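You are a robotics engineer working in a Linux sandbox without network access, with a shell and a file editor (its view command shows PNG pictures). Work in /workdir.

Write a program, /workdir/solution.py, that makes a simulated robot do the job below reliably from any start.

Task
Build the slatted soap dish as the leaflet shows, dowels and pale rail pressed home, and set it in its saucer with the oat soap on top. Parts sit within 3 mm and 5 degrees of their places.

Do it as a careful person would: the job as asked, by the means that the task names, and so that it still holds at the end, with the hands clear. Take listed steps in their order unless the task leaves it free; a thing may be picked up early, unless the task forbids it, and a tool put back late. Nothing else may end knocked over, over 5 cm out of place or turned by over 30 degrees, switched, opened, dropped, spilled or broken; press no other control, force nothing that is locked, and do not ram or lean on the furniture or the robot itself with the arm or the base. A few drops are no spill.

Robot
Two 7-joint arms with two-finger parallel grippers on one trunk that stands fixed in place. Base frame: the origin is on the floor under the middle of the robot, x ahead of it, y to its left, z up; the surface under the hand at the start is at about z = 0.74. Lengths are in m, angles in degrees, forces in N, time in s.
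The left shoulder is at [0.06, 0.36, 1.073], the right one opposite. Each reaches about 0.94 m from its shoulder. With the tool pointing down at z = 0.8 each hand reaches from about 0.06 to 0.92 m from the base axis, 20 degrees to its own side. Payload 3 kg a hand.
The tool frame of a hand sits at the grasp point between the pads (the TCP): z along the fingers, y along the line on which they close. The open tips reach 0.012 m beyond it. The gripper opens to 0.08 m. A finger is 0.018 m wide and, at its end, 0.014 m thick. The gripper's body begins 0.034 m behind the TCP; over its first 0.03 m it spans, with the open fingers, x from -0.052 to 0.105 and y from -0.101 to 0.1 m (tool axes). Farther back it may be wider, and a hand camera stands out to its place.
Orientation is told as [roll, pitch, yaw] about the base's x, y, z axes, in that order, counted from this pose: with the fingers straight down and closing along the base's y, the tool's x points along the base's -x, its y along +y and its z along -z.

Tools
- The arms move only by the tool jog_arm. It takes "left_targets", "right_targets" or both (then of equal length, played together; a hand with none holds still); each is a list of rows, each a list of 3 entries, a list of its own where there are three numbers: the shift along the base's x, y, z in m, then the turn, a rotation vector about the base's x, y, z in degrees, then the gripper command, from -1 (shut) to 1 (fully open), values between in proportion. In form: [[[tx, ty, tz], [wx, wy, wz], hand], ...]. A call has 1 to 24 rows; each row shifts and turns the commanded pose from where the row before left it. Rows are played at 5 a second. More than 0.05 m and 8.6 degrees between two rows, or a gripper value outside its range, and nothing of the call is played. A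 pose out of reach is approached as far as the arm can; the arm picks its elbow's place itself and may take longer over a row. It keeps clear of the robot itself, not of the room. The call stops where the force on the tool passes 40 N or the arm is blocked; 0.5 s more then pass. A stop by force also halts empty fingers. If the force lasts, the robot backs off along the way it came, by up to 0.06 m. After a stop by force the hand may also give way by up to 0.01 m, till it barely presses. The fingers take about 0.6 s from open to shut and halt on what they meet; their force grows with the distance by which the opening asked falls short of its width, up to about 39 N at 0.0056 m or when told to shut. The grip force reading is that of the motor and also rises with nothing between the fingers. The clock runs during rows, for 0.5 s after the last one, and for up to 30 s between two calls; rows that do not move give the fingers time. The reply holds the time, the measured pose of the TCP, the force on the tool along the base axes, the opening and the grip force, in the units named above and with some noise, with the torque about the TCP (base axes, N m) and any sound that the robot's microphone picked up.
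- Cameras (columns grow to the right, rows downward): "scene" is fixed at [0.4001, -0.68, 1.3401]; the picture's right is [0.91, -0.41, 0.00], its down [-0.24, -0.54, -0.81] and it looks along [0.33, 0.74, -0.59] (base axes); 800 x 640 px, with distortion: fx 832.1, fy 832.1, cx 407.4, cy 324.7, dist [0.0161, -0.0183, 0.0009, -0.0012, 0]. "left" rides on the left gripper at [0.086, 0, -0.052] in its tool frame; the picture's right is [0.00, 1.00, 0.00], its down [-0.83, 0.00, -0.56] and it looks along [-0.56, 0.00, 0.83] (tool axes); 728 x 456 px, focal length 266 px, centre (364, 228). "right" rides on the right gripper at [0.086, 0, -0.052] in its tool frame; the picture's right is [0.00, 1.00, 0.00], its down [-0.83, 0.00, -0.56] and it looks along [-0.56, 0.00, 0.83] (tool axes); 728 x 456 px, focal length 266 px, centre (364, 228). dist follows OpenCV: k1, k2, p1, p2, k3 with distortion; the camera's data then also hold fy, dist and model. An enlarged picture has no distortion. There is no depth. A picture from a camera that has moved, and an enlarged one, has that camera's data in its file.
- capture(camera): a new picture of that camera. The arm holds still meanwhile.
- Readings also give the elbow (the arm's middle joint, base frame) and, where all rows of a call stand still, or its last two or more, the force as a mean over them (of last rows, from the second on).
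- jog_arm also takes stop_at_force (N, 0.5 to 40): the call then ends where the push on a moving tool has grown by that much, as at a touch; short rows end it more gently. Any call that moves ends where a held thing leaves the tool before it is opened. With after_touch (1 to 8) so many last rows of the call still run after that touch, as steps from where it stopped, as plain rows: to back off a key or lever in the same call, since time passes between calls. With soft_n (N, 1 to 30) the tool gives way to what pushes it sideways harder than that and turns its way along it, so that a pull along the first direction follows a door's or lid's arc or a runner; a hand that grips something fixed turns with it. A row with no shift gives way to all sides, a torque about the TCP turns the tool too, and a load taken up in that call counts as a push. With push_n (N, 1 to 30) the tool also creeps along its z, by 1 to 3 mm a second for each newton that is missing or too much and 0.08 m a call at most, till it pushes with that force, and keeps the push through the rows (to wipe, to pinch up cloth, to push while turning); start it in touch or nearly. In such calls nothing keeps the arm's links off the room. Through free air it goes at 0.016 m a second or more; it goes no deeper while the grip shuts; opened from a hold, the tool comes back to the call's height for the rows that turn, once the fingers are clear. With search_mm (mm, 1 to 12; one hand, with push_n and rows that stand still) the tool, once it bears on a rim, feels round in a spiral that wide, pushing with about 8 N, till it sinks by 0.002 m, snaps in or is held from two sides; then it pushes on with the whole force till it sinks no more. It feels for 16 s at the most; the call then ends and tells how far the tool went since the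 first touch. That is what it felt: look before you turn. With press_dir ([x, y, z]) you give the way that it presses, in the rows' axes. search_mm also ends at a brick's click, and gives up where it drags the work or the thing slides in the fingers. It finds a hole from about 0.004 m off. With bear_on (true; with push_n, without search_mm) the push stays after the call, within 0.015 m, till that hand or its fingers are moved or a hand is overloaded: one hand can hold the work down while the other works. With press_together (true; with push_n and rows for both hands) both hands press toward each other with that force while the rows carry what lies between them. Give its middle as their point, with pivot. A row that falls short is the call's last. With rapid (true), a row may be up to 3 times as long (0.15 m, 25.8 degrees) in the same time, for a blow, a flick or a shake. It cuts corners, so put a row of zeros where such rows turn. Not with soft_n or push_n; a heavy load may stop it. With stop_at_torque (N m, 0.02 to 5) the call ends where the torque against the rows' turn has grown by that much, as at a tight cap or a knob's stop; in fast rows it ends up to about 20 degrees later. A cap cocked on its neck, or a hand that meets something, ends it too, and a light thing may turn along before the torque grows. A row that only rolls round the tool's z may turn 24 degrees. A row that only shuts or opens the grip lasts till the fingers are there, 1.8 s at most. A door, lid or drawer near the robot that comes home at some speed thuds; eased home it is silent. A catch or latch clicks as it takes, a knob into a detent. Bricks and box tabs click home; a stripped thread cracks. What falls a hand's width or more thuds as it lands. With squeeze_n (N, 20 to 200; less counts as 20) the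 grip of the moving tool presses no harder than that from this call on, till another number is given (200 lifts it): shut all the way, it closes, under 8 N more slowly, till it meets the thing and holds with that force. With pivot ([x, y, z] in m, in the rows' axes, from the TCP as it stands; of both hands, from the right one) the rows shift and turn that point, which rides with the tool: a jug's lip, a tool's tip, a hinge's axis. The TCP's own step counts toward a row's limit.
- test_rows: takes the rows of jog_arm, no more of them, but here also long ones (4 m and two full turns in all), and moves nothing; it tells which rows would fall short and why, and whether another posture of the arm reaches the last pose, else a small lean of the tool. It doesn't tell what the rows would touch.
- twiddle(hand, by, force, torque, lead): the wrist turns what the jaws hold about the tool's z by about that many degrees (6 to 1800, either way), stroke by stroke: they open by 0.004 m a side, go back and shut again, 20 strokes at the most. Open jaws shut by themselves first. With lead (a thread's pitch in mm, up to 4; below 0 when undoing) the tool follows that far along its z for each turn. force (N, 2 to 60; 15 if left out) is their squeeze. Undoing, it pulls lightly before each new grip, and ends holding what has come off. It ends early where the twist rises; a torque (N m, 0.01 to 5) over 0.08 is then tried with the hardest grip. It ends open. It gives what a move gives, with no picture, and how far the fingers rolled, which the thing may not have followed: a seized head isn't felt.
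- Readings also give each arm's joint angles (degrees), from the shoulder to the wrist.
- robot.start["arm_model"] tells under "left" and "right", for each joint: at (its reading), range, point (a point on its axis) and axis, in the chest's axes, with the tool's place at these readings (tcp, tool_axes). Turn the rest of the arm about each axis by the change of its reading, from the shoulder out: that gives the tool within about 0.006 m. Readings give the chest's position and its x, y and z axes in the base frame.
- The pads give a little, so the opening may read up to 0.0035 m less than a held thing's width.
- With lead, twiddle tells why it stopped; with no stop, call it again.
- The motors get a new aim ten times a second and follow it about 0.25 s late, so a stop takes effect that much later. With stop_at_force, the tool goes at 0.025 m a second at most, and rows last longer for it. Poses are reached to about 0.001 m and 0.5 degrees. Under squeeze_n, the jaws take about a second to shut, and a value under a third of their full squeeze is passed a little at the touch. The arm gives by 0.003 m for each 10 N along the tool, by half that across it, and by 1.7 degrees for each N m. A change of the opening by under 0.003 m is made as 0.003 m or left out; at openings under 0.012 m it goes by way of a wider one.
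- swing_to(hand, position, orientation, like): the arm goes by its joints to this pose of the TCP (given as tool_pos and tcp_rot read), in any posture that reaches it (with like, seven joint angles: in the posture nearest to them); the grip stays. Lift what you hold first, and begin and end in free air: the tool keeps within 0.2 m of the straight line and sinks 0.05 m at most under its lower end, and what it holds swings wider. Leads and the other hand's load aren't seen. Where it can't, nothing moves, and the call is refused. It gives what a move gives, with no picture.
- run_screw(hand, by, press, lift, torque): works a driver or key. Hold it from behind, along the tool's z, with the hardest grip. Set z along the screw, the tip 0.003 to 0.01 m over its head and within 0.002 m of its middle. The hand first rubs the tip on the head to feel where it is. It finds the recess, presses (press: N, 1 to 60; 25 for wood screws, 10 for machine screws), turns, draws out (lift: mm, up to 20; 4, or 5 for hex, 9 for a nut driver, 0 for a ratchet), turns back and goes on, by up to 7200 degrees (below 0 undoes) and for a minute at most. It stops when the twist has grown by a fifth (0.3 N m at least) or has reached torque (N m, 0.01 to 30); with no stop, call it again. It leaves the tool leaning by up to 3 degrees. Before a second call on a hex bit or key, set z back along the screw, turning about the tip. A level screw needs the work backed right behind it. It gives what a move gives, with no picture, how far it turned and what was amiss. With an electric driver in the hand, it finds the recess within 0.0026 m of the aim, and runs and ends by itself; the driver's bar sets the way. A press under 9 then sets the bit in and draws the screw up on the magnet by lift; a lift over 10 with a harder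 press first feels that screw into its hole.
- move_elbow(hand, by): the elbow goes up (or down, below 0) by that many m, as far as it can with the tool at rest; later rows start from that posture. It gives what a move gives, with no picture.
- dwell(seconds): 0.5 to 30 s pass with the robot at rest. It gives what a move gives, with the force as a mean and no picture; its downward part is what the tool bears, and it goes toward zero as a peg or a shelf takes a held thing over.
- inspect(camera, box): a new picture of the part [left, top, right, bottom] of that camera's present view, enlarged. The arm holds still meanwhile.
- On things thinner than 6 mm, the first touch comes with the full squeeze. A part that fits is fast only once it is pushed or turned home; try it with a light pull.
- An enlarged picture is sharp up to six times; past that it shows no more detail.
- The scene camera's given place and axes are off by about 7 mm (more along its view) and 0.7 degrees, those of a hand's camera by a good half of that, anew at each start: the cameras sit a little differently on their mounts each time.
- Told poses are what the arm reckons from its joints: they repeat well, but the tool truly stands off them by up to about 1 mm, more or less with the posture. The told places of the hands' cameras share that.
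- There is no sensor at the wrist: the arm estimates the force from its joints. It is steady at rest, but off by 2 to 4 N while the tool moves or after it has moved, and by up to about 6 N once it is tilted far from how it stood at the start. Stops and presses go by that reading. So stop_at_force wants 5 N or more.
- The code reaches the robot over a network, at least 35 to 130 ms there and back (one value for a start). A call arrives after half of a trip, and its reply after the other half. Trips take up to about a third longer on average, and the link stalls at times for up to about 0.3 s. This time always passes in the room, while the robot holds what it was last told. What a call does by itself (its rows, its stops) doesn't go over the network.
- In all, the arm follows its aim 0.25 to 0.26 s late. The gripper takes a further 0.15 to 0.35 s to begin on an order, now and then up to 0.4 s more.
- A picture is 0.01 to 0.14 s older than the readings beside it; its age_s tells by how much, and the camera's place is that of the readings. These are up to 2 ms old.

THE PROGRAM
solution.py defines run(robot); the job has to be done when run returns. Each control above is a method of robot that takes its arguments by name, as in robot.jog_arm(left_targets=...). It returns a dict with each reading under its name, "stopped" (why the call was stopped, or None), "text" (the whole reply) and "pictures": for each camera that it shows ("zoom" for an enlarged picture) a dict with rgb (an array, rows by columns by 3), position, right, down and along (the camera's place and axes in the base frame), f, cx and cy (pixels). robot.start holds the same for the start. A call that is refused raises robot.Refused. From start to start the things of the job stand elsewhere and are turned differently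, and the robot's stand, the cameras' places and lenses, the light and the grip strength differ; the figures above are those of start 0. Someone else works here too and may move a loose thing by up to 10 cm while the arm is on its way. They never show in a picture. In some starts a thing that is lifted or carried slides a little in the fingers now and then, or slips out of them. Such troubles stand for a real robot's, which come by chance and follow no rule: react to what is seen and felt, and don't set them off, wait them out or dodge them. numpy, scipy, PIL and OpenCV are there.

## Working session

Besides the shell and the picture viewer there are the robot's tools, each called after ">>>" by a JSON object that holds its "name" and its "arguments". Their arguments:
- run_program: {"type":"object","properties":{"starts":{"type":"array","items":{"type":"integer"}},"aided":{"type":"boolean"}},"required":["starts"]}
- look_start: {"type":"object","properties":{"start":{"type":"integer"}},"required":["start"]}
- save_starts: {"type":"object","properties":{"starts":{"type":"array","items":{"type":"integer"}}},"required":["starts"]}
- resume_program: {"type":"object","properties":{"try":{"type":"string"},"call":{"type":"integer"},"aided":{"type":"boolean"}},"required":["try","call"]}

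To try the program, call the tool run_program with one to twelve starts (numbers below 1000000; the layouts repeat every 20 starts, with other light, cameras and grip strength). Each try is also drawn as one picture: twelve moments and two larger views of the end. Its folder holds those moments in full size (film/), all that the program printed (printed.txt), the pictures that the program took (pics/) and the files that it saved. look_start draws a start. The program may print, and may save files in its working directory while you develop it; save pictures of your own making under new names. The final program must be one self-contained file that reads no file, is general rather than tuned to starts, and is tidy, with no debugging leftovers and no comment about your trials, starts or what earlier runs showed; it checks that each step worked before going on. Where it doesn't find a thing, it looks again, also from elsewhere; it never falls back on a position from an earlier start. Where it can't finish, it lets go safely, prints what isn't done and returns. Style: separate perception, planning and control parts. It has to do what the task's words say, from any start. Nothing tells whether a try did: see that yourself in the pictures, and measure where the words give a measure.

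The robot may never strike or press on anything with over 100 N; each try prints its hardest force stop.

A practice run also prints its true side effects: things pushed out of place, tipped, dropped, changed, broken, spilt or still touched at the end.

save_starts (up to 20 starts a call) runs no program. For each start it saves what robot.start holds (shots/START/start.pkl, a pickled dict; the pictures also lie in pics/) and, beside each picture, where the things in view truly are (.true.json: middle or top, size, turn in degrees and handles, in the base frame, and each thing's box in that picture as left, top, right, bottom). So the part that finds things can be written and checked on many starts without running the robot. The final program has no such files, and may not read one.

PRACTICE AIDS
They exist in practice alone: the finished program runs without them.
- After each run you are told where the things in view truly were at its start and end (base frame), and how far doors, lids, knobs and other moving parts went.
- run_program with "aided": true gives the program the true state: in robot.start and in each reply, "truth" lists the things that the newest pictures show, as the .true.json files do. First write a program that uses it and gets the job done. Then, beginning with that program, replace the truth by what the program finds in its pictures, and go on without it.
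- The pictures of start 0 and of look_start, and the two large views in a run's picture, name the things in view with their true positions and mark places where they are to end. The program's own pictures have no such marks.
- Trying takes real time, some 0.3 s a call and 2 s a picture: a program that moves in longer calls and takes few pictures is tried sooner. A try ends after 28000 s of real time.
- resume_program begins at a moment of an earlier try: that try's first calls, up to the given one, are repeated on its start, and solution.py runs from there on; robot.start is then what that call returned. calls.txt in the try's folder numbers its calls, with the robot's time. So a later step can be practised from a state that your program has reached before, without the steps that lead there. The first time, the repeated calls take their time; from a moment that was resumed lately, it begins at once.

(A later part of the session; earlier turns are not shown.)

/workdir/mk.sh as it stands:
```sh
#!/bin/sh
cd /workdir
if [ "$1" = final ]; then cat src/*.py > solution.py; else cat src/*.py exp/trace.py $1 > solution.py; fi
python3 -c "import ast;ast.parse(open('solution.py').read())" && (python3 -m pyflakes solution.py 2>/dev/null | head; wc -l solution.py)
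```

```bash
cd /workdir && cat src/e_control.py && sed -n 1,300p src/f_job.py
```

```text
# ======================================================================================
# Control: the two hands
# ======================================================================================

LIGHT_FORCE = 12.0
SAG = 0.00004       # outward yield of the arm for each newton of push
PARKED_JOINTS = [-20.0, -36.0, -3.0, 152.0, -3.0, 65.0, -21.0]


class Trouble(Exception):
    """A step did not work out; the job looks again and decides how to go on."""


class Hand:
    """One arm with its gripper and camera. It keeps track of its commanded pose and its load."""

    def __init__(self, robot, side):
        self.robot, self.side = robot, side
        self.sign = 1 if side == "left" else -1
        self.reading = robot.start
        self.aim = self.pose
        self.grip = 2 * self.opening / 0.08 - 1
        self.mount, self.white = np.zeros(6), None
        self.load, self.held, self.grasp = None, None, None

    @property
    def pose(self):
        pose = shift(*self.reading[self.side + "_tool_pos"])
        pose[:3, :3] = Rotation.from_euler("xyz", self.reading[self.side + "_tcp_rot"], degrees=True).as_matrix()
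        return pose @ FINGERS_DOWN

    @property
    def opening(self):
        return min(0.08, float(self.reading[self.side + "_opening"]))

    @property
    def lift(self):
        """The upward force on the tool."""
        return float(self.reading[self.side + "_ft_force"][2])

    def boxes(self):
        return hand_boxes(self.opening, self.load.skin(self.held) if self.load else None)

    def command(self, control, **arguments):
        try:
            self.reading = control(**arguments)
        except self.robot.Refused as refusal:
            raise Trouble(f"a move of the {self.side} hand was refused: {refusal}") from refusal
        if self.reading["stopped"]:
            self.aim = self.pose
        if self.load:
            self.load.pose = self.pose @ self.held
        return self.reading

    def play(self, rows, **options):
        return self.command(self.robot.jog_arm, **{self.side + "_targets": rows}, **options)

    def still(self, count):
        return [[[0.0, 0.0, 0.0], [0.0, 0.0, 0.0], self.grip]] * count

    def rows(self, waypoints, speed):
        """Rows from the commanded pose through the waypoints, easing in and out."""
        rows = []
        for index, (start, end) in enumerate(zip([self.aim] + waypoints, waypoints)):
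            step, swing = place(end) - place(start), rotation_between(start, end)
            need = max(np.linalg.norm(step) / (speed / 5), np.linalg.norm(swing) / min(8.0, 60 * speed))
            first, last = [0.5] * (index == 0), [0.5] * (index == len(waypoints) - 1)
            shares = first + [1.0] * int(np.ceil(max(need - sum(first + last), 1e-9 * (not first + last)))) + last
            rows += [[(step * share / sum(shares)).tolist(), (swing * share / sum(shares)).tolist(), self.grip]
                     for share in shares]
        return rows

    def move(self, *waypoints, speed=0.22, settle=1, touching=False, **options):
        """Go through the waypoints. In free air, the pose reached becomes the commanded one."""
        rows = self.rows(list(waypoints), speed) + self.still(settle)
        for first in range(0, len(rows), 24):
            reply = self.play(rows[first:first + 24], **options)
            if reply["stopped"] or "out of reach" in reply["text"]:
                self.rest()
                self.check_load()
                raise Trouble(f"the {self.side} hand stopped short: {reply['stopped'] or 'out of reach'}")
        self.aim = waypoints[-1] if touching or not settle else self.pose
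        self.check_load()

    def approach(self, goal, settle=1):
        """Go to a pose close to things, slowly and stopping at a touch."""
        self.move(goal, speed=0.05, settle=settle, stop_at_force=9)

    def check_load(self):
        if self.load and not self.holds():
            name, self.load = self.load.name, None
            raise Trouble(f"the {name} slipped out of the {self.side} hand")

    def rest(self):
        self.play(self.still(3))
        self.aim = self.pose

    def regain_posture(self):
        """Undo the arm's drift toward the ends of its joints: a wrist folded over, or an elbow sunk aside."""
        joints = self.reading[self.side + "_joint angles"]
        if joints[5] < 0 and self.pose[2, 3] > 0.9:
            self.command(self.robot.swing_to, hand=self.side, position=place(parking(self.sign)).tolist(),
                         orientation=[0.0, 0.0, 0.0], like=PARKED_JOINTS)
        elif abs(joints[2]) > 20:
            self.command(self.robot.move_elbow, hand=self.side, by=0.3)
        else:
            return
        self.aim = self.pose

    def open(self, opening):
        self.load = None
        grip = float(np.clip(2 * opening / 0.08 - 1, -1, 1))
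        if grip != self.grip:
            self.grip = grip
            self.play(self.still(1))

    def holds(self):
        return -0.004 < self.opening - self.grasp.width < 0.003

    def take(self, thing, grasp, squeeze=200):
        """Shut the fingers on a thing that lies between them."""
        self.grip, self.grasp = -1.0, grasp
        self.play(self.still(1), squeeze_n=squeeze)
        if not self.holds():
            self.rest()
        if not self.holds():
            self.open(grasp.opening)
            raise Trouble(f"the {self.side} hand missed the {thing.name}")
        self.load, self.held = thing, inverse(self.pose) @ thing.pose

    def align(self, goal):
        """Nudge the tool until it stands right over the goal, as its joints move in small jerks."""
        for _ in range(5):
            error = place(goal)[:2] - place(self.pose)[:2]
            if np.linalg.norm(error) < 0.00035:
                break
            self.move(nudged(self.aim, [*0.7 * error, 0.0, *rotation_between(self.pose, goal)]),
                      speed=0.02, settle=0, touching=True)

    def bear(self, goal, force, mouth=1.0):
        """Go straight down to the goal and on, until something snaps home or resists with this force.

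        While the tool is higher above the goal than the mouth, it pushes lightly only. The arm
        yields outward under load, which the strides make up for. Gives whether a snap was heard
        and how far above the goal the tool ended.
        """
        outward = from_shoulder(self.sign, place(goal))
        outward = outward / np.linalg.norm(outward)
        unloaded, push, allowed_for, snapped = self.lift, 0.0, 0.0, False
        for _ in range(40):
            error = place(goal) - place(self.pose)
            limit = np.interp(-error[2], [mouth - 0.003, mouth], [force, min(force, LIGHT_FORCE)])
            if push >= limit - 1 or error[2] > 0.006:
                break
            steer = 0.5 * error[:2] * (np.linalg.norm(error[:2]) > 0.0007) - SAG * (push - allowed_for) * outward
            depth = float(np.clip((limit - push) * 0.0004, 0.0008, 0.002))
            self.move(shift(*steer, -depth) @ self.aim, speed=0.02, settle=0, touching=True)
            allowed_for, push = push, self.lift - unloaded
            if "snap" in self.reading["text"] and not snapped:
                snapped, force, mouth = True, min(force, push + 6), 1.0
        return snapped, self.pose[2, 3] - goal[2, 3]

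    def ease(self):
        """Take the push off the tool where it stands."""
        self.move(shift(z=-0.0003) @ self.pose, speed=0.04)

    def press(self, goal, force, mouth=1.0):
        outcome = self.bear(goal, force, mouth)
        self.ease()
        return outcome

    def look(self, box=None):
        if box is None:
            picture = self.robot.capture(camera=self.side)["pictures"][self.side]
        else:
            picture = self.robot.inspect(camera=self.side, box=box)["pictures"]["zoom"]
        view = View(picture, self.pose, self.opening, self.mount, self.white)
        if self.white is None:
            self.white = view.white
        return view


# ======================================================================================
# The job
# ======================================================================================

CLOSE_UP = [108, 120, 620, 440]
SAFE_HEIGHT = 0.85
PRESS_FORCE = 36.0
ROUGHLY = 0.006
MOST_TRIES = 12


class Workplace:
    """Looking at the things on the table and handling them."""

    def __init__(self, robot):
        self.hands = {hand.sign: hand for hand in (Hand(robot, "left"), Hand(robot, "right"))}
        self.scene, self.looks, self.tuned = None, 0, False
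        self.frame = self.pale = self.soap = self.saucer = self.block = None

    # ---- moving about and looking

    def travel(self, hand, goal, alone=True):
        """Up, across and down to the goal, with the other hand out of the way."""
        other = self.hands[-hand.sign]
        if alone and distance(other.pose, parking(other.sign)) > 0.02:
            self.travel(other, parking(other.sign), alone=False)
        hand.regain_posture()
        obstacles = self.scene.obstacles(hand.load) if self.scene else np.zeros((0, 3))
        level = plan_route(hand.sign, hand.aim, goal, hand.boxes(), obstacles, SAFE_HEIGHT if self.scene else 1.04)
        if distance(hand.aim, level[0]) > 0.002:
            hand.move(level[0], speed=0.12 if hand.load else 0.2, settle=0)
        if distance(level[-1], goal) > 0.002:
            hand.move(*level[1:], settle=0)
            hand.approach(goal, settle=2)
        else:
            hand.move(*level[1:-1], goal, settle=2)

    def look_from(self, hand, poses):
        views = []
        for pose in poses:
            self.travel(hand, pose)
            views.append(hand.look())
        return views

    def look_at(self, poses):
        """A view from the one of these tool poses that best suits an empty hand."""
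        obstacles = self.scene.obstacles()
        choice = best((merit(sign, [pose], 0.07, obstacles), (hand, pose))
                      for sign, hand in self.hands.items() if not hand.load for pose in poses)
        if choice is None:
            raise Trouble("no hand can get a good view")
        choice[0].open(0.07)
        return self.look_from(choice[0], [choice[1]])[0]

    def sight(self, thing, view):
        """Measure a resting thing in a view; a trouble if it is not where it was."""
        others = self.scene.pieces(thing)
        pose, fit = locate([view], thing, thing.pose, others)
        if fit.quality < 0.85:
            wider = locate([view], thing, thing.pose, others, 0.01)
            pose, fit = wider if wider[1].quality > fit.quality + 0.1 else (pose, fit)
        if fit.quality < 0.5 or fit.seen.sum() < 0.2:
            raise Trouble(f"the {thing.name} is not where it was")
        thing.pose = pose

    def sight_load(self, hand, view):
        """Measure how the hand's load lies between the fingers. Gives how far it has slid."""
        held, fit = locate_in_hand(view, hand.load, hand.held, self.scene.pieces(hand.load))
        if fit.quality < 0.4:
            raise Trouble(f"the {hand.load.name} can't be made out in the {hand.side} hand")
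        slide = distance(held, hand.held)
        hand.held, hand.load.pose = held, view.tool @ held
        return slide

    def survey(self):
        """Find the parts and what is in the way, and learn how the cameras sit on the hands."""
        views = {sign: self.look_from(hand, survey_poses(sign, self.looks)) for sign, hand in self.hands.items()}
        self.looks += 1
        every = views[1] + views[-1]
        table = find_table(every)
        things = []
        for name, size in SIZES.items():
            poses = candidates(every, SOLIDS[name].colour, size, table)
            if not poses:
                raise Trouble(f"the {name} is not to be seen")
            things.append(Thing(name, poses[0]))
        for sign, hand in self.hands.items():
            calibrate(views[sign], things, 0.006, 0.4)
            hand.mount = views[sign][0].mount
        for thing in things:
            thing.pose = search(every, thing, table, [])
            if thing.pose is None:
                raise Trouble(f"the {thing.name} is not to be seen")
        self.frame, self.pale, self.soap, self.saucer, self.block = things
        things += dowels_in_block(every, self.block)
        known = [piece for thing in things for piece in thing.pieces()]
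        foot, yaw, lean = find_leaflet(every, known)
        leaflet = leaflet_points(foot - 0.004, yaw, lean, np.arange(-0.5, 0.4, 0.008), np.arange(0, 0.34, 0.008))
        table = np.minimum(table, before_leaflet(foot, yaw) + 0.008)
        self.scene = Scene(table, things, np.vstack([leaflet.reshape(-1, 3), find_clutter(every, known, table)]))

    def tune_cameras(self):
        """Refine each camera's seat by turning it above the nearer rail."""
        for sign in (-1, 1):
            hand = self.hands[sign]
            rail = min((self.frame, self.pale), key=lambda rail: np.linalg.norm(from_shoulder(sign, place(rail.pose))))
            views = self.look_from(hand, poses_around(sign, place(rail.pose), 0.885, (-130, -40, 50)))
            if calibrate(views, [rail], 0.0015, 0.1).support[0] < 0.8:
                raise Trouble(f"the {rail.name} is not where it was")
            hand.mount = views[0].mount
        self.tuned = True

    def look_again(self):
        """Find every thing afresh that no hand holds, from other places and by the other hand than last time."""
        self.looks += 1
        hand = min(self.hands.values(), key=lambda hand: (hand.load is not None, hand.sign * (-1) ** self.looks))
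        views = self.look_from(hand, survey_poses(hand.sign, self.looks))
        scene, loads = self.scene, [hand.load for hand in self.hands.values()]
        scene.things = [thing for thing in scene.things if thing.name != "dowel" or thing in loads]
        for thing, base, seats in ((self.block, None, []), (self.saucer, None, []), (self.pale, None, []),
                                   (self.frame, self.saucer, DISH_SEATS), (self.soap, self.frame, SOAP_SEATS)):
            if thing in scene.things and thing not in loads:
                likely = [laid_down(thing, thing.pose)] + [base.pose @ seat for seat in seats if thing is self.soap
                                                           or "pale rail" in thing.fitted]
                pose = search(views, thing, scene.table, scene.pieces(thing), likely)
                if pose is None:
                    raise Trouble(f"the {thing.name} is not to be seen")
                if corner_gap(thing, pose) > 0.003:
                    thing.pose = pose
        scene.things += dowels_in_block(views, self.block)
        for _ in range(len(HOLES) - len(self.frame.fitted) - len(scene.named("dowel"))):
            pose = search(views, Thing("dowel", None), scene.table, scene.pieces())
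            if pose is None:
                raise Trouble("a dowel is not to be seen")
            scene.things.append(Thing("dowel", pose))

    # ---- handling

    def holder(self, name):
        return next((hand for hand in self.hands.values() if hand.load and hand.load.name == name), None)

    def pick(self, thing, sign, grasp):
        """Look at a thing from just above, then grip it."""
        hand = self.hands[sign]
        if hand.load:
            self.put_away(hand)
        hand.open(grasp.opening)
        self.travel(hand, thing.pose @ grasp.tool @ shift(z=-0.05))
        self.sight(thing, hand.look())
        tool = thing.pose @ grasp.tool
        hand.move(tool @ shift(z=-0.045), speed=0.06, settle=0)
        hand.approach(tool)
        hand.take(thing, grasp, squeeze=25 if thing is self.soap else 200)
        return hand

    def seat_for(self, hand, target, seats):
        """The seat on the target to which the hand best brings its load; None if it reaches none."""
        obstacles = self.scene.obstacles(hand.load)
        return best((merit(hand.sign, [target.pose @ seat @ inverse(hand.held)], hand.grasp.opening, obstacles), seat)
                    for seat in seats)

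    def fetch(self, thing, grasps, target, seats):
        """A hand that holds the thing in such a way that it can bring it to a seat on the target."""
        def plan(pose):
            return plan_carry(pose, grasps, [target.pose @ seat for seat in seats], self.scene.obstacles(thing))

        hand = self.holder(thing.name)
        if hand and self.seat_for(hand, target, seats) is not None:
            return hand
        if hand:
            self.put_away(hand, plan)
        elif not plan(thing.pose):
            self.move_aside(thing, plan)
        if not plan(thing.pose):
            raise Trouble(f"no hand can bring the {thing.name} to the {target.name}")
        return self.pick(thing, *plan(thing.pose))

    def bring(self, hand, target, seats, height, aside, box=None):
        """Bring the load to this height above one of its seats on the target. Gives the seat's tool pose.

        The hand stops twice beside the seat, where its camera sees both the load and the target.
        """
        def tool(rise=0.0, side=0.0):
            return shift(z=rise) @ target.pose @ seat @ inverse(hand.held) @ shift(y=side)

        seat = self.seat_for(hand, target, seats)
        if seat is None:
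            raise Trouble(f"the {hand.side} hand can't bring the {hand.load.name} to the {target.name}")
        obstacles = self.scene.obstacles(hand.load, target)
        side = max((aside, -aside, 0.0), key=lambda side: min(clearance(tool(height, side), hand.boxes(), obstacles),
                                                              0.02 if side else 0.005))
        self.travel(hand, tool(height + 0.03, side))
        rise = 0.03
        for _ in range(5):
            view = hand.look(box)
            steady = self.sight_load(hand, view) < 0.002
            self.sight(target, view)
            if steady and rise < 0.03:
                break
            rise = 0.005 if steady else 0.03
            hand.approach(tool(height + rise, side), settle=2)
        hand.approach(tool(height + 0.003))
        hand.align(tool())
        return tool()

    def let_go(self, hand):
        hand.open(hand.grasp.opening)
        hand.move(hand.aim @ shift(z=-0.045), speed=0.08)

    def set_down(self, hand, tool):
        """Lower the load until it bears on what is under it, and let go."""
        hand.approach(shift(z=0.003) @ tool)
        hand.align(tool)
        _, short = hand.press(tool, 5.0)
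        if short > 0.003:
            raise Trouble(f"the {hand.load.name} came to rest on something")
        self.let_go(hand)

    def put_at(self, hand, spot):
        self.travel(hand, shift(z=0.025) @ spot @ inverse(hand.held))
        self.sight_load(hand, hand.look())
        hand.move(shift(z=0.025) @ spot @ inverse(hand.held), speed=0.06, settle=0)
        thing = hand.load
        self.set_down(hand, spot @ inverse(hand.held))
        thing.pose = spot

    def put_away(self, hand, suits=lambda pose: True):
        """Stand a dowel back in the block, or set another load on a free spot that suits what is to come."""
        thing = hand.load
        if thing.name == "dowel" and upright(hand.held):
            seats = [slot_seat(slot) @ turn(z=yaw) for slot in range(len(BLOCK_SLOTS)) for yaw in range(0, 360, 15)
                     if all(distance(self.block.pose @ slot_seat(slot), dowel.pose) > 0.01
                            for dowel in self.scene.named("dowel") if dowel is not thing)]
            self.set_down(hand, self.bring(hand, self.block, seats, BLOCK[2] - SLOT_FLOOR, 0.0, CLOSE_UP))
            return
        obstacles = self.scene.obstacles(thing)
        for spot in free_spots(self.scene, thing, laid_down(thing, FINGERS_DOWN @ hand.held), (0.5, 0.0)):
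            if merit(hand.sign, [spot @ inverse(hand.held)], hand.grasp.opening, obstacles) and suits(spot):
                self.put_at(hand, spot)
                return
        raise Trouble(f"there is no room to put the {thing.name} down")

    def move_aside(self, thing, suits, near=None):
        """Carry a thing to the nearest free spot that suits what is to come."""
        if not can_grip(thing, self.scene.obstacles(thing)):
            self.make_room(thing)
            if suits(thing.pose):
                return
        obstacles = self.scene.obstacles(thing)
        for spot in free_spots(self.scene, thing, laid_down(thing, thing.pose), near or place(thing.pose)):
            plan = plan_carry(thing.pose, grasps_for(thing), [spot], obstacles)
            if plan and suits(spot):
                self.put_at(self.pick(thing, *plan), spot)
                return
        raise Trouble(f"there is no way to move the {thing.name}")

    def make_room(self, thing):
        """Free a hemmed-in thing: carry off the loose part that is in the hand's way, or else drag the thing."""
        for other in (self.soap, self.pale, self.frame):
            loose = other is not thing and other in self.scene.things and upright(other.pose)
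            rest = self.scene.obstacles(thing, other)
            if loose and can_grip(thing, rest) and can_grip(other, self.scene.obstacles(other)):
                self.move_aside(other, lambda pose: distance(pose, thing.pose) > 0.13
                                and can_grip(thing, np.vstack([rest, other.skin(pose)])))
                return
        self.drag_clear(thing)

    def drag_clear(self, thing):
        """Draw a thing, with the fingertips on its top, away from what keeps the hand from gripping it."""
        plan = None if thing.fitted else plan_drag(self.scene, thing)
        if plan is None:
            raise Trouble(f"there is no way to get at the {thing.name}")
        hand, (tool, way) = self.hands[plan[0]], plan[1:]
        if hand.load:
            self.put_away(hand)
        hand.open(0.06)
        self.travel(hand, shift(z=0.06) @ tool)
        planned_at = place(thing.pose)
        self.sight(thing, hand.look())
        tool = shift(*place(thing.pose) - planned_at) @ tool
        hand.open(0.0)
        hand.approach(shift(z=0.004) @ tool)
        hand.bear(tool, 7.0)
        hand.move(way @ hand.aim, speed=0.03, touching=True)
        hand.move(shift(z=0.06) @ hand.aim, speed=0.05, settle=2)
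        hand.open(0.06)
        thing.pose = way @ thing.pose
        self.sight(thing, hand.look())

    def hand_over(self, giver):
        """Turn a load by a right angle: the giver tilts it halfway, and the other hand takes it from the side."""
        thing, taker = giver.load, self.hands[-giver.sign]
        if taker.load:
            self.put_away(taker)
        meeting = meeting_pose(giver.sign, thing)
        self.travel(giver, down(*place(meeting) + [0, 0.1 * giver.sign, 0.02], yaw_of(meeting)))
        giver.move(meeting, settle=2)
        if thing.name == "dowel":
```

```bash
cd /workdir && sed -n 300,640p src/f_job.py; cat exp/trace.py; cat res.py
```

```text
        if thing.name == "dowel":
            grasp = DOWEL_GRASPS[0]
            thing.pose = thing.pose if giver.held[0, 2] < 0 else thing.pose @ turn(x=180)
        else:
            self.sight_load(giver, giver.look())
            grasp = taking_grasp(giver.sign, thing.pose)
        taker.open(grasp.opening + 0.004)
        away = thing.pose @ grasp.tool @ shift(z=-0.12)
        try:
            self.travel(taker, away, alone=False)
            taker.move(away @ shift(z=0.085), speed=0.1, settle=2)
            view = taker.look()
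            held, fit = locate_in_hand(view, thing, inverse(view.tool) @ thing.pose,
                                       finger_pieces(giver.pose, giver.opening))
            if fit.quality < 0.4:
                raise Trouble(f"the {thing.name} can't be made out for the handover")
            thing.pose = view.tool @ held
            taker.approach(thing.pose @ grasp.tool)
            taker.take(thing, grasp)
        except Trouble:
            taker.move(away, speed=0.08)
            raise
        giver.open(giver.grasp.opening)
        giver.move(giver.aim @ shift(z=-0.03), speed=0.06, settle=0)
        giver.move(giver.aim @ shift(z=-0.07))
        return taker


class Job(Workplace):
    """The steps of the job. Which one comes next follows from what has been seen and felt so far."""

    def __init__(self, robot):
        super().__init__(robot)
        self.arranged = False
        self.unsnapped = set()      # fitted pieces that have not been heard to snap home
        self.pale_seat = None       # set once the dowels are seen to stand in line
        self.built = False
        self.measured = False       # whether what lies in the saucer has been seen from close by
        self.slack = 0.0013         # how far a laid thing may lie from its place

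    def next_step(self):
        if self.scene is None:
            return "find the parts", self.survey
        if not self.tuned:
            return "tune the cameras", self.tune_cameras
        if not self.arranged:
            return "arrange the rails", self.arrange_rails
        if len(self.frame.fitted) < len(HOLES):
            return f"fit dowel {len(self.frame.fitted) + 1}", self.fit_dowel
        if self.pale_seat is None:
            return "true the dowels", self.true_dowels
        if "pale rail" not in self.frame.fitted:
            return "fit the pale rail", self.fit_pale_rail
        if not self.built:
            return "check the pale rail", self.check_pale_rail
        if not self.measured and self.sits(self.frame, self.saucer, DISH_SEATS, ROUGHLY):
            return "check the saucer", self.check_saucer
        if not self.sits(self.frame, self.saucer, DISH_SEATS, self.slack):
            return "lay the dish in the saucer", self.lay_dish
        if not self.sits(self.soap, self.frame, self.soap_seats(), self.slack):
            return "lay the soap on the dish", self.lay_soap
        return None

    def sits(self, thing, base, seats, slack):
        offset, angle = misfit(thing.pose, [base.pose @ seat for seat in seats])
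        return not self.holder(thing.name) and offset < slack and angle < 1500 * slack

    # ---- building the dish

    def dowel_plan(self, dowel, frame_pose, hole):
        """The (merit, (sign, pose)) for fitting a dowel, with its pose turned to suit the grasp."""
        grasp, obstacles = DOWEL_GRASPS[0], self.scene.obstacles(dowel, self.frame)
        goal = frame_pose @ dowel_seat(hole) @ grasp.tool
        options = []
        for sign, yaw in itertools.product(self.hands, range(0, 360, 15)):
            pose = shift(*place(dowel.pose)) @ turn(z=yaw)
            twist = abs(wrist_angle(sign, pose @ grasp.tool) - wrist_angle(sign, goal))
            value = merit(sign, [pose @ grasp.tool, goal], grasp.opening, obstacles) if twist < 100 else None
            if value is not None:
                options.append((value - twist / 300, (sign, pose)))
        return max(options, key=lambda option: option[0], default=None)

    def frame_merit(self, pose):
        """How easily the remaining dowels go into the frame at this pose; None if they don't."""
        holes = sorted(set(range(len(HOLES))) - set(self.frame.fitted))
        plans = [self.dowel_plan(dowel, pose, hole) for dowel in self.scene.named("dowel")
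                 if upright(dowel.pose) for hole in (holes[0], holes[-1])]
        return min((plan[0] for plan in plans), default=0.0) if all(plans) else None

    def pale_plan(self, pale_pose):
        """A way to fetch the pale rail once the dowels have moved from the block to the frame."""
        obstacles = self.scene.obstacles(self.pale, *self.scene.named("dowel"))
        dowels = [apply(self.frame.pose @ dowel_seat(hole), SOLIDS["dowel"].skin) for hole in range(len(HOLES))]
        return plan_carry(pale_pose, RAIL_GRASPS, [self.frame.pose @ PALE_SEAT @ half for half in HALF_TURNS],
                          np.vstack([obstacles] + dowels))

    def place_frame(self):
        """Choose the end of the dark rail to begin at, and move the rail if the dowels can't get to it."""
        def choice(pose):
            ways = [pose] if self.frame.fitted else [pose @ half for half in HALF_TURNS]
            return best((self.frame_merit(way), way) for way in ways)

        if choice(self.frame.pose) is None:
            self.move_aside(self.frame, lambda pose: choice(pose) is not None, near=(0.5, 0.0))
        if choice(self.frame.pose) is not None:
            self.frame.pose = choice(self.frame.pose)

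    def arrange_rails(self):
        self.place_frame()
        if not self.pale_plan(self.pale.pose):
            self.move_aside(self.pale, self.pale_plan)
        self.arranged = True

    def lift_fallen_dowel(self, dowel, hole):
        """Grip a dowel that lies flat, with a hand whose partner can bring it to the hole."""
        def plan(pose):
            return plan_carry(pose, FALLEN_GRASPS, [pose], obstacles, givers)

        grasp, obstacles = DOWEL_GRASPS[0], self.scene.obstacles(dowel)
        goal = self.frame.pose @ dowel_seat(hole) @ grasp.tool
        givers = [-sign for sign in self.hands if merit(sign, [goal], grasp.opening, obstacles) is not None]
        if not plan(dowel.pose):
            self.move_aside(dowel, plan)
        return self.pick(dowel, *plan(dowel.pose))

    def fetch_dowel(self, hole):
        """A hand that holds a dowel ready for the hole. One that has fallen over is taken first."""
        hand = self.holder("dowel")
        fallen = [dowel for dowel in self.scene.named("dowel") if not upright(dowel.pose)]
        if hand is None and fallen:
            self.place_frame()
            hand = self.lift_fallen_dowel(fallen[0], hole)
        if hand and not upright(hand.held):
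            hand = self.hand_over(hand)
        if hand and self.seat_for(hand, self.frame, [dowel_seat(hole)]) is not None:
            return hand
        if hand:
            self.put_away(hand)
        self.place_frame()
        for dowel in sorted(self.scene.named("dowel"), key=lambda dowel: distance(dowel.pose, self.frame.pose)):
            plan = upright(dowel.pose) and self.dowel_plan(dowel, self.frame.pose, hole)
            if plan:
                sign, dowel.pose = plan[1]
                return self.pick(dowel, sign, DOWEL_GRASPS[0])
        raise Trouble("no dowel is to be had")

    def fit_dowel(self):
        """Press a dowel into the next hole. One that has slid in the fingers is only started, then gripped anew."""
        hole = len(HOLES) - 1 - len(self.frame.fitted)
        hand = self.fetch_dowel(hole)
        for _ in range(3):
            tool = self.bring(hand, self.frame, [dowel_seat(hole)], HOLE_DEPTH, 0.02, CLOSE_UP)
            firm = distance(hand.held, inverse(hand.grasp.tool)) < 0.004
            snapped, short = hand.press(tool, PRESS_FORCE if firm else LIGHT_FORCE, HOLE_MOUTH)
            if snapped or short < HOLE_MOUTH:
                break
            hand.held = hand.held @ shift(z=HOLE_DEPTH - short)
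        else:
            raise Trouble("the dowel does not go into its hole")
        self.scene.things.remove(hand.load)
        self.frame.fitted[hole] = (SOLIDS["dowel"], dowel_seat(hole))
        self.let_go(hand)
        if not snapped:
            self.unsnapped.add(hole)
            self.press_dowel(hole, (0.0, 0.0))

    def press_dowel(self, hole, lean):
        """Grip a dowel that stands in the frame, press it home and take this lean out of its top."""
        plan = plan_carry(self.frame.pose, moved_grasps([dowel_seat(hole)], DOWEL_GRASPS), [self.frame.pose],
                          self.scene.obstacles(self.frame))
        if plan is None:
            raise Trouble("the dowel in the frame is out of reach")
        hand = self.pick(self.frame, *plan)
        pose = hand.load.pose
        if hole in self.unsnapped:
            hand.bear(shift(z=-0.004) @ hand.pose, PRESS_FORCE)
            self.unsnapped.discard(hole)
        else:
            hand.bear(hand.pose, 18.0)
        foot = pose @ shift(HOLES[hole])
        righting = turn(*np.degrees([lean[1], -lean[0], 0.0]) / DOWEL_LENGTH)
        hand.move(foot @ righting @ inverse(foot) @ hand.aim, speed=0.01, settle=2, touching=True)
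        hand.ease()
        self.let_go(hand)
        self.frame.pose = pose

    def look_at_frame(self):
        """A view of the upright frame from the side."""
        view = self.look_at([self.frame.pose @ down(0, 0, 0.15, yaw) for yaw in (-90, 90)])
        self.sight(self.frame, view)
        return view

    def true_dowels(self):
        """Straighten the dowels until their tops stand in line for the pale rail."""
        for limit in (0.0008, 0.0009, 0.001, 0.0012):
            leans, fit = dowel_leans(self.look_at_frame(), self.frame, self.scene.pieces(self.frame))
            if fit.support.min() < 0.4:
                raise Trouble("a dowel in the frame can't be made out")
            strays = leans - np.median(leans, axis=0)
            holes = self.unsnapped | set(np.flatnonzero(np.abs(strays).max(axis=1) > limit))
            if not holes:
                self.pale_seat = shift((leans[:, 0].max() + leans[:, 0].min()) / 2) @ PALE_SEAT
                return
            for hole in sorted(holes):
                self.press_dowel(hole, strays[hole])
        raise Trouble("the dowels do not stand in line")

    def fit_pale_rail(self):
        seats = [self.pale_seat @ half for half in HALF_TURNS]
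        hand = self.fetch(self.pale, RAIL_GRASPS, self.frame, seats)
        tool = self.bring(hand, self.frame, seats, HOLE_DEPTH, 0.04)
        snapped, short = hand.press(tool, PRESS_FORCE, HOLE_MOUTH)
        if not snapped and short > HOLE_MOUTH:
            hand.move(shift(z=0.03) @ tool, speed=0.03)
            self.pale_seat = None
            raise Trouble("the pale rail does not go onto the dowels")
        self.scene.things.remove(self.pale)
        self.frame.fitted["pale rail"] = (SOLIDS["pale rail"], self.pale_seat)
        if not snapped:
            self.unsnapped.add("pale rail")
        self.let_go(hand)

    def check_pale_rail(self):
        """See that the pale rail is down at both ends, and press it once more where it is not."""
        gaps, fit = pale_gaps(self.look_at_frame(), self.frame, self.scene.pieces(self.frame))
        if fit.quality < 0.5:
            raise Trouble("the pale rail can't be made out on the frame")
        if gaps.max() < 0.002 and not self.unsnapped:
            self.built = True
            return
        x = float(np.clip(15 * (gaps[1] - gaps[0]), -0.03, 0.03))
        grasps = moved_grasps([shift(x, 0, gaps.mean())], UPRIGHT_GRASPS)
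        plan = plan_carry(self.frame.pose, grasps, [self.frame.pose], self.scene.obstacles(self.frame))
        if plan is None:
            raise Trouble("the pale rail is out of reach")
        hand, pose = self.pick(self.frame, *plan), self.frame.pose
        hand.press(shift(z=-gaps.mean()) @ hand.pose, PRESS_FORCE + 2)
        self.unsnapped.clear()
        self.let_go(hand)
        self.frame.pose = pose

    # ---- laying the dish and the soap in the saucer

    def lift_upright_dish(self):
        """Grip the upright dish, if possible with the hand whose partner has the easier way to the saucer."""
        def plan(pose):
            obstacles = self.scene.obstacles(self.frame)
            options = []
            for sign, grasp in itertools.product(self.hands, UPRIGHT_GRASPS):
                giving = merit(sign, [pose @ grasp.tool], grasp.opening, obstacles)
                second = taking_grasp(sign, meeting_pose(sign, self.frame) @ inverse(grasp.tool))
                taking = [merit(-sign, [self.saucer.pose @ seat @ second.tool], second.opening, obstacles)
                          for seat in DISH_SEATS]
                if giving is not None:
                    options.append((giving + 2 * max(-2 if value is None else value for value in taking), (sign, grasp)))
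            return best(options)

        if not plan(self.frame.pose):
            self.move_aside(self.frame, plan)
        return self.pick(self.frame, *plan(self.frame.pose))

    def lay_dish(self):
        self.measured = False
        if not self.holder("soap") and self.soap.pose[2, 3] > TABLE + SOAP[2] / 2 + 0.003:
            self.move_aside(self.soap, lambda pose: True)
        hand = self.holder("dark rail")
        if hand is None and upright(self.frame.pose):
            hand = self.lift_upright_dish()
        if hand and upright(hand.held):
            self.hand_over(hand)
        hand = self.fetch(self.frame, LEDGE_GRASPS, self.saucer, DISH_SEATS)
        self.set_down(hand, self.bring(hand, self.saucer, DISH_SEATS, 0.012, 0.04))

    def soap_seats(self):
        """The soap's seats on the dish, drawn halfway toward the saucer's middle."""
        offset = place(self.saucer.pose) - place(self.frame.pose @ SOAP_SEATS[0])
        return [shift(*offset * [0.5, 0.5, 0] @ self.frame.pose[:3, :3]) @ seat for seat in SOAP_SEATS]

    def lay_soap(self):
        self.measured = False
        hand = self.fetch(self.soap, SOAP_GRASPS, self.frame, self.soap_seats())
        self.set_down(hand, self.bring(hand, self.frame, self.soap_seats(), 0.01, 0.04))

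    def check_saucer(self):
        """Measure the saucer and what lies in it, looking along the rails; each look allows a little more slack."""
        things = [self.saucer, self.frame]
        self.frame.pose = laid_down(self.frame, self.frame.pose, TABLE + SAUCER_FLOOR)
        if self.sits(self.soap, self.frame, SOAP_SEATS, ROUGHLY):
            self.soap.pose = laid_down(self.soap, self.soap.pose, self.frame.pose[2, 3] + DOWEL_RADIUS)
            things.append(self.soap)
        view = self.look_at([self.saucer.pose @ turn(z=yaw) @ down(0.01, 0, 0.1, 0) for yaw in (0, 180)])
        for thing in things:
            self.sight(thing, view)
        self.measured, self.slack = True, min(self.slack + 0.0002, 0.0025)

    # ---- the whole

    def work(self):
        """Take step after step. Gives the title of the step that could not be done, or None."""
        tries, in_doubt = Counter(), False
        while self.next_step():
            title, step = self.next_step()
            tries[title] += 1
            if tries[title] > MOST_TRIES:
                return title
            try:
                if in_doubt and self.scene:
                    self.look_again()
                else:
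                    step()
                in_doubt = False
            except Trouble as trouble:
                print(f"{title}: {trouble}")
                in_doubt, self.measured = True, False
        return None

    def withdraw(self):
        """Put down what is still held and take both hands clear."""
        for hand in self.hands.values():
            for _ in range(3):
                try:
                    if hand.load:
                        self.put_away(hand)
                    self.travel(hand, parking(hand.sign), alone=False)
                    break
                except Trouble as trouble:
                    print(f"withdraw: {trouble}")


def run(robot):
    job = Job(robot)
    undone = job.work()
    job.withdraw()
    print(f"Not done from this step on: {undone}." if undone else "The dish is built and lies in its saucer with the soap.")


# ---- development tracing (not part of the final program)
import pickle, traceback, time as _time
np.set_printoptions(precision=4,suppress=True,linewidth=200)
_F=[]; _V=[]; _TR=[None]; _N=[0]; _T=[0]
def L(*a): _F.append(f"[{_N[0]} {_T[0]:.0f}s] "+' '.join(str(x) for x in a))
def _d(a,b): return (np.r_[(place(b)-place(a))*1000,rotation_between(a,b)]).round(1)
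def _wrap(owner,name,after):
    f=owner[name] if isinstance(owner,dict) else getattr(owner,name)
    def g(*a,**k):
        r=f(*a,**k); after(r,*a,**k); return r
    if isinstance(owner,dict): owner[name]=g
    else: setattr(owner,name,g)
def _play(r,h,control,**k):
    if 'by' in k: L('  elbow',h.side,np.round(_Q[-1][2]),'->',np.round(r[h.side+'_joint angles']),place(h.pose)-place(h.aim),round(r['time']-_T[0],1))
    _N[0]+=1; _T[0]=r['time']
    ex=[l for l in r['text'].split('\n') if not l.startswith(('stops so far','left_','right_','chest','time',"left joints","right joints"))]
    if r['stopped'] or ex and 'by' not in k: L('  jog',h.side,place(h.pose),'op',h.opening,'F',r[h.side+'_ft_force'],r['stopped'] or '',ex)
    q=np.array(r[h.side+'_joint angles']); _Q.append((h.side,_N[0],q,place(h.pose)))
    if _P: _P[0].append(f"{(h.pose[2,3]-_P[1][2,3])*1000:.1f}:{h.lift:.0f}({(h.pose[0,3]-_P[1][0,3])*1000:.1f},{(h.pose[1,3]-_P[1][1,3])*1000:.1f})"+'S'*('snap' in r['text']))
_P=[]; _Q=[]
_wrap(Hand,'command',_play)
_press=Hand.bear
def _pr(h,goal,*a,**k):
    _P[:]=[[],goal]
    try: return _press(h,goal,*a,**k)
    finally: L('  press',' '.join(_P[0])); _P.clear()
Hand.bear=_pr
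_VI=View.__init__
def _vi(v,pic,*a,**k):
    _VI(v,pic,*a,**k); _N[0]+=1; v.no=len(_V); _V.append(dict(pic=pic,args=a,n=_N[0],truth=_TR[0]))
View.__init__=_vi
_wrap(globals(),'locate',lambda r,views,thing,guess,*a,**k: len(views)==1 and L('  locate',thing.name,'v',views[0].no,place(r[0]),round(heading(r[0][:3,0]),1),'d',_d(guess,r[0])[[0,1,5]],'q',round(r[1].quality,2),'seen',r[1].seen.sum().round(2)))
_wrap(globals(),'locate_in_hand',lambda r,view,thing,held,*a,**k: L('  in hand',thing.name,'v',view.no,(place(r[0])*1000).round(1),'d',_d(held,r[0]),'q',round(r[1].quality,2),'seen',r[1].seen.sum().round(2)))
_wrap(globals(),'calibrate',lambda r,views,*a,**k: L('  calibrate',(views[0].mount*[1e3,1e3,1e3,1,1,1]).round(2),r.support.round(2)))
_wrap(globals(),'search',lambda r,views,thing,*a,**k: L('  search',thing.name,None if r is None else (place(r),round(heading(r[:3,0])),r[2,:3].round(2))))
_wrap(globals(),'dowel_leans',lambda r,*a,**k: L('  leans',(r[0][:,0]*1000).round(1),(r[0][:,1]*1000).round(1),r[1].support.round(1)))
_wrap(globals(),'pale_gaps',lambda r,*a,**k: L('  gaps',(r[0]*1000).round(1),round(r[1].quality,2)))
_wrap(Job,'check_saucer',lambda r,j,*a,**k: L('  laid',np.round(misfit(j.frame.pose,[j.saucer.pose@s for s in DISH_SEATS]),4),np.round(misfit(j.soap.pose,[j.frame.pose@s for s in SOAP_SEATS]),4)))
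for _n in ('put_away','move_aside','make_room','drag_clear','press_dowel','look_again','hand_over'): _wrap(Job,_n,lambda r,j,*a,_n=_n,**k: L('  DID',_n,[getattr(x,'name',x) for x in a if not callable(x) and not isinstance(x,(Hand,list))]))
_wrap(Hand,'take',lambda r,h,t,*a,**k: L('  take',h.side,t.name,place(h.pose),'yaw',round(yaw_of(h.pose)),'op',h.opening,h.reading[h.side+'_grip_force']))
_print=print
def print(*a): L('PRINT',*a); _print(*[str(x)[:90] for x in a])
_run=run
class _R:
    def __init__(s,r): s._r=r; s.start=r.start; s.Refused=r.Refused
    def __getattr__(s,n):
        def f(**k):
            r=getattr(s._r,n)(**k)
            if r.get('truth'): _TR[0]=r['truth']
            return r
        return f
def run(robot):
    t=_time.process_time()
    try: _run(_R(robot))
    except Exception: L(traceback.format_exc()); _print(traceback.format_exc()[-400:])
    finally:
        L('cpu',_time.process_time()-t); open('trace.txt','w').write('\n'.join(_F)+'\n'); pickle.dump(_V,open('views.pkl','wb')); pickle.dump(_Q,open('joints.pkl','wb'))
import sys,glob,re
# compact summary of the traces of a run number
for d in sorted(glob.glob(f'/workdir/runs/{int(sys.argv[1]):03d}_start*'),key=lambda d:int(d.split('start')[1])):
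    try: T=open(d+'/trace.txt').read().split('\n')
    except Exception: print(d,'no trace'); continue
    print('==',d.split('/')[-1],T[-2][:40])
    for l in T:
        m=re.search(r' q ([\d.]+) seen ([\d.]+)',l)
        odd='PRINT' in l and 'The dish is' not in l or 'DID' in l or 'FAULT' in l or 'leans' in l or 'laid' in l or 'gaps' in l or 'Error' in l or ('  jog' in l and 'snap' not in l and 'left the tool' not in l) or (m and float(m.group(1))<0.58)
        m=re.search(r'in hand.* d \[([^\]]*)\]',l)
        if m and max(abs(float(x)) for x in m.group(1).split())>2.0: odd=True
        if odd: print('  ',l[:int(sys.argv[2]) if len(sys.argv)>2 else 200])
```

```bash
cd /workdir && ./mk.sh && awk 'length>120{print FILENAME": "FNR": "length}' src/*.py
```

```text
1786 solution.py
src/f_job.py: 554: 121
src/f_job.py: 633: 124
```

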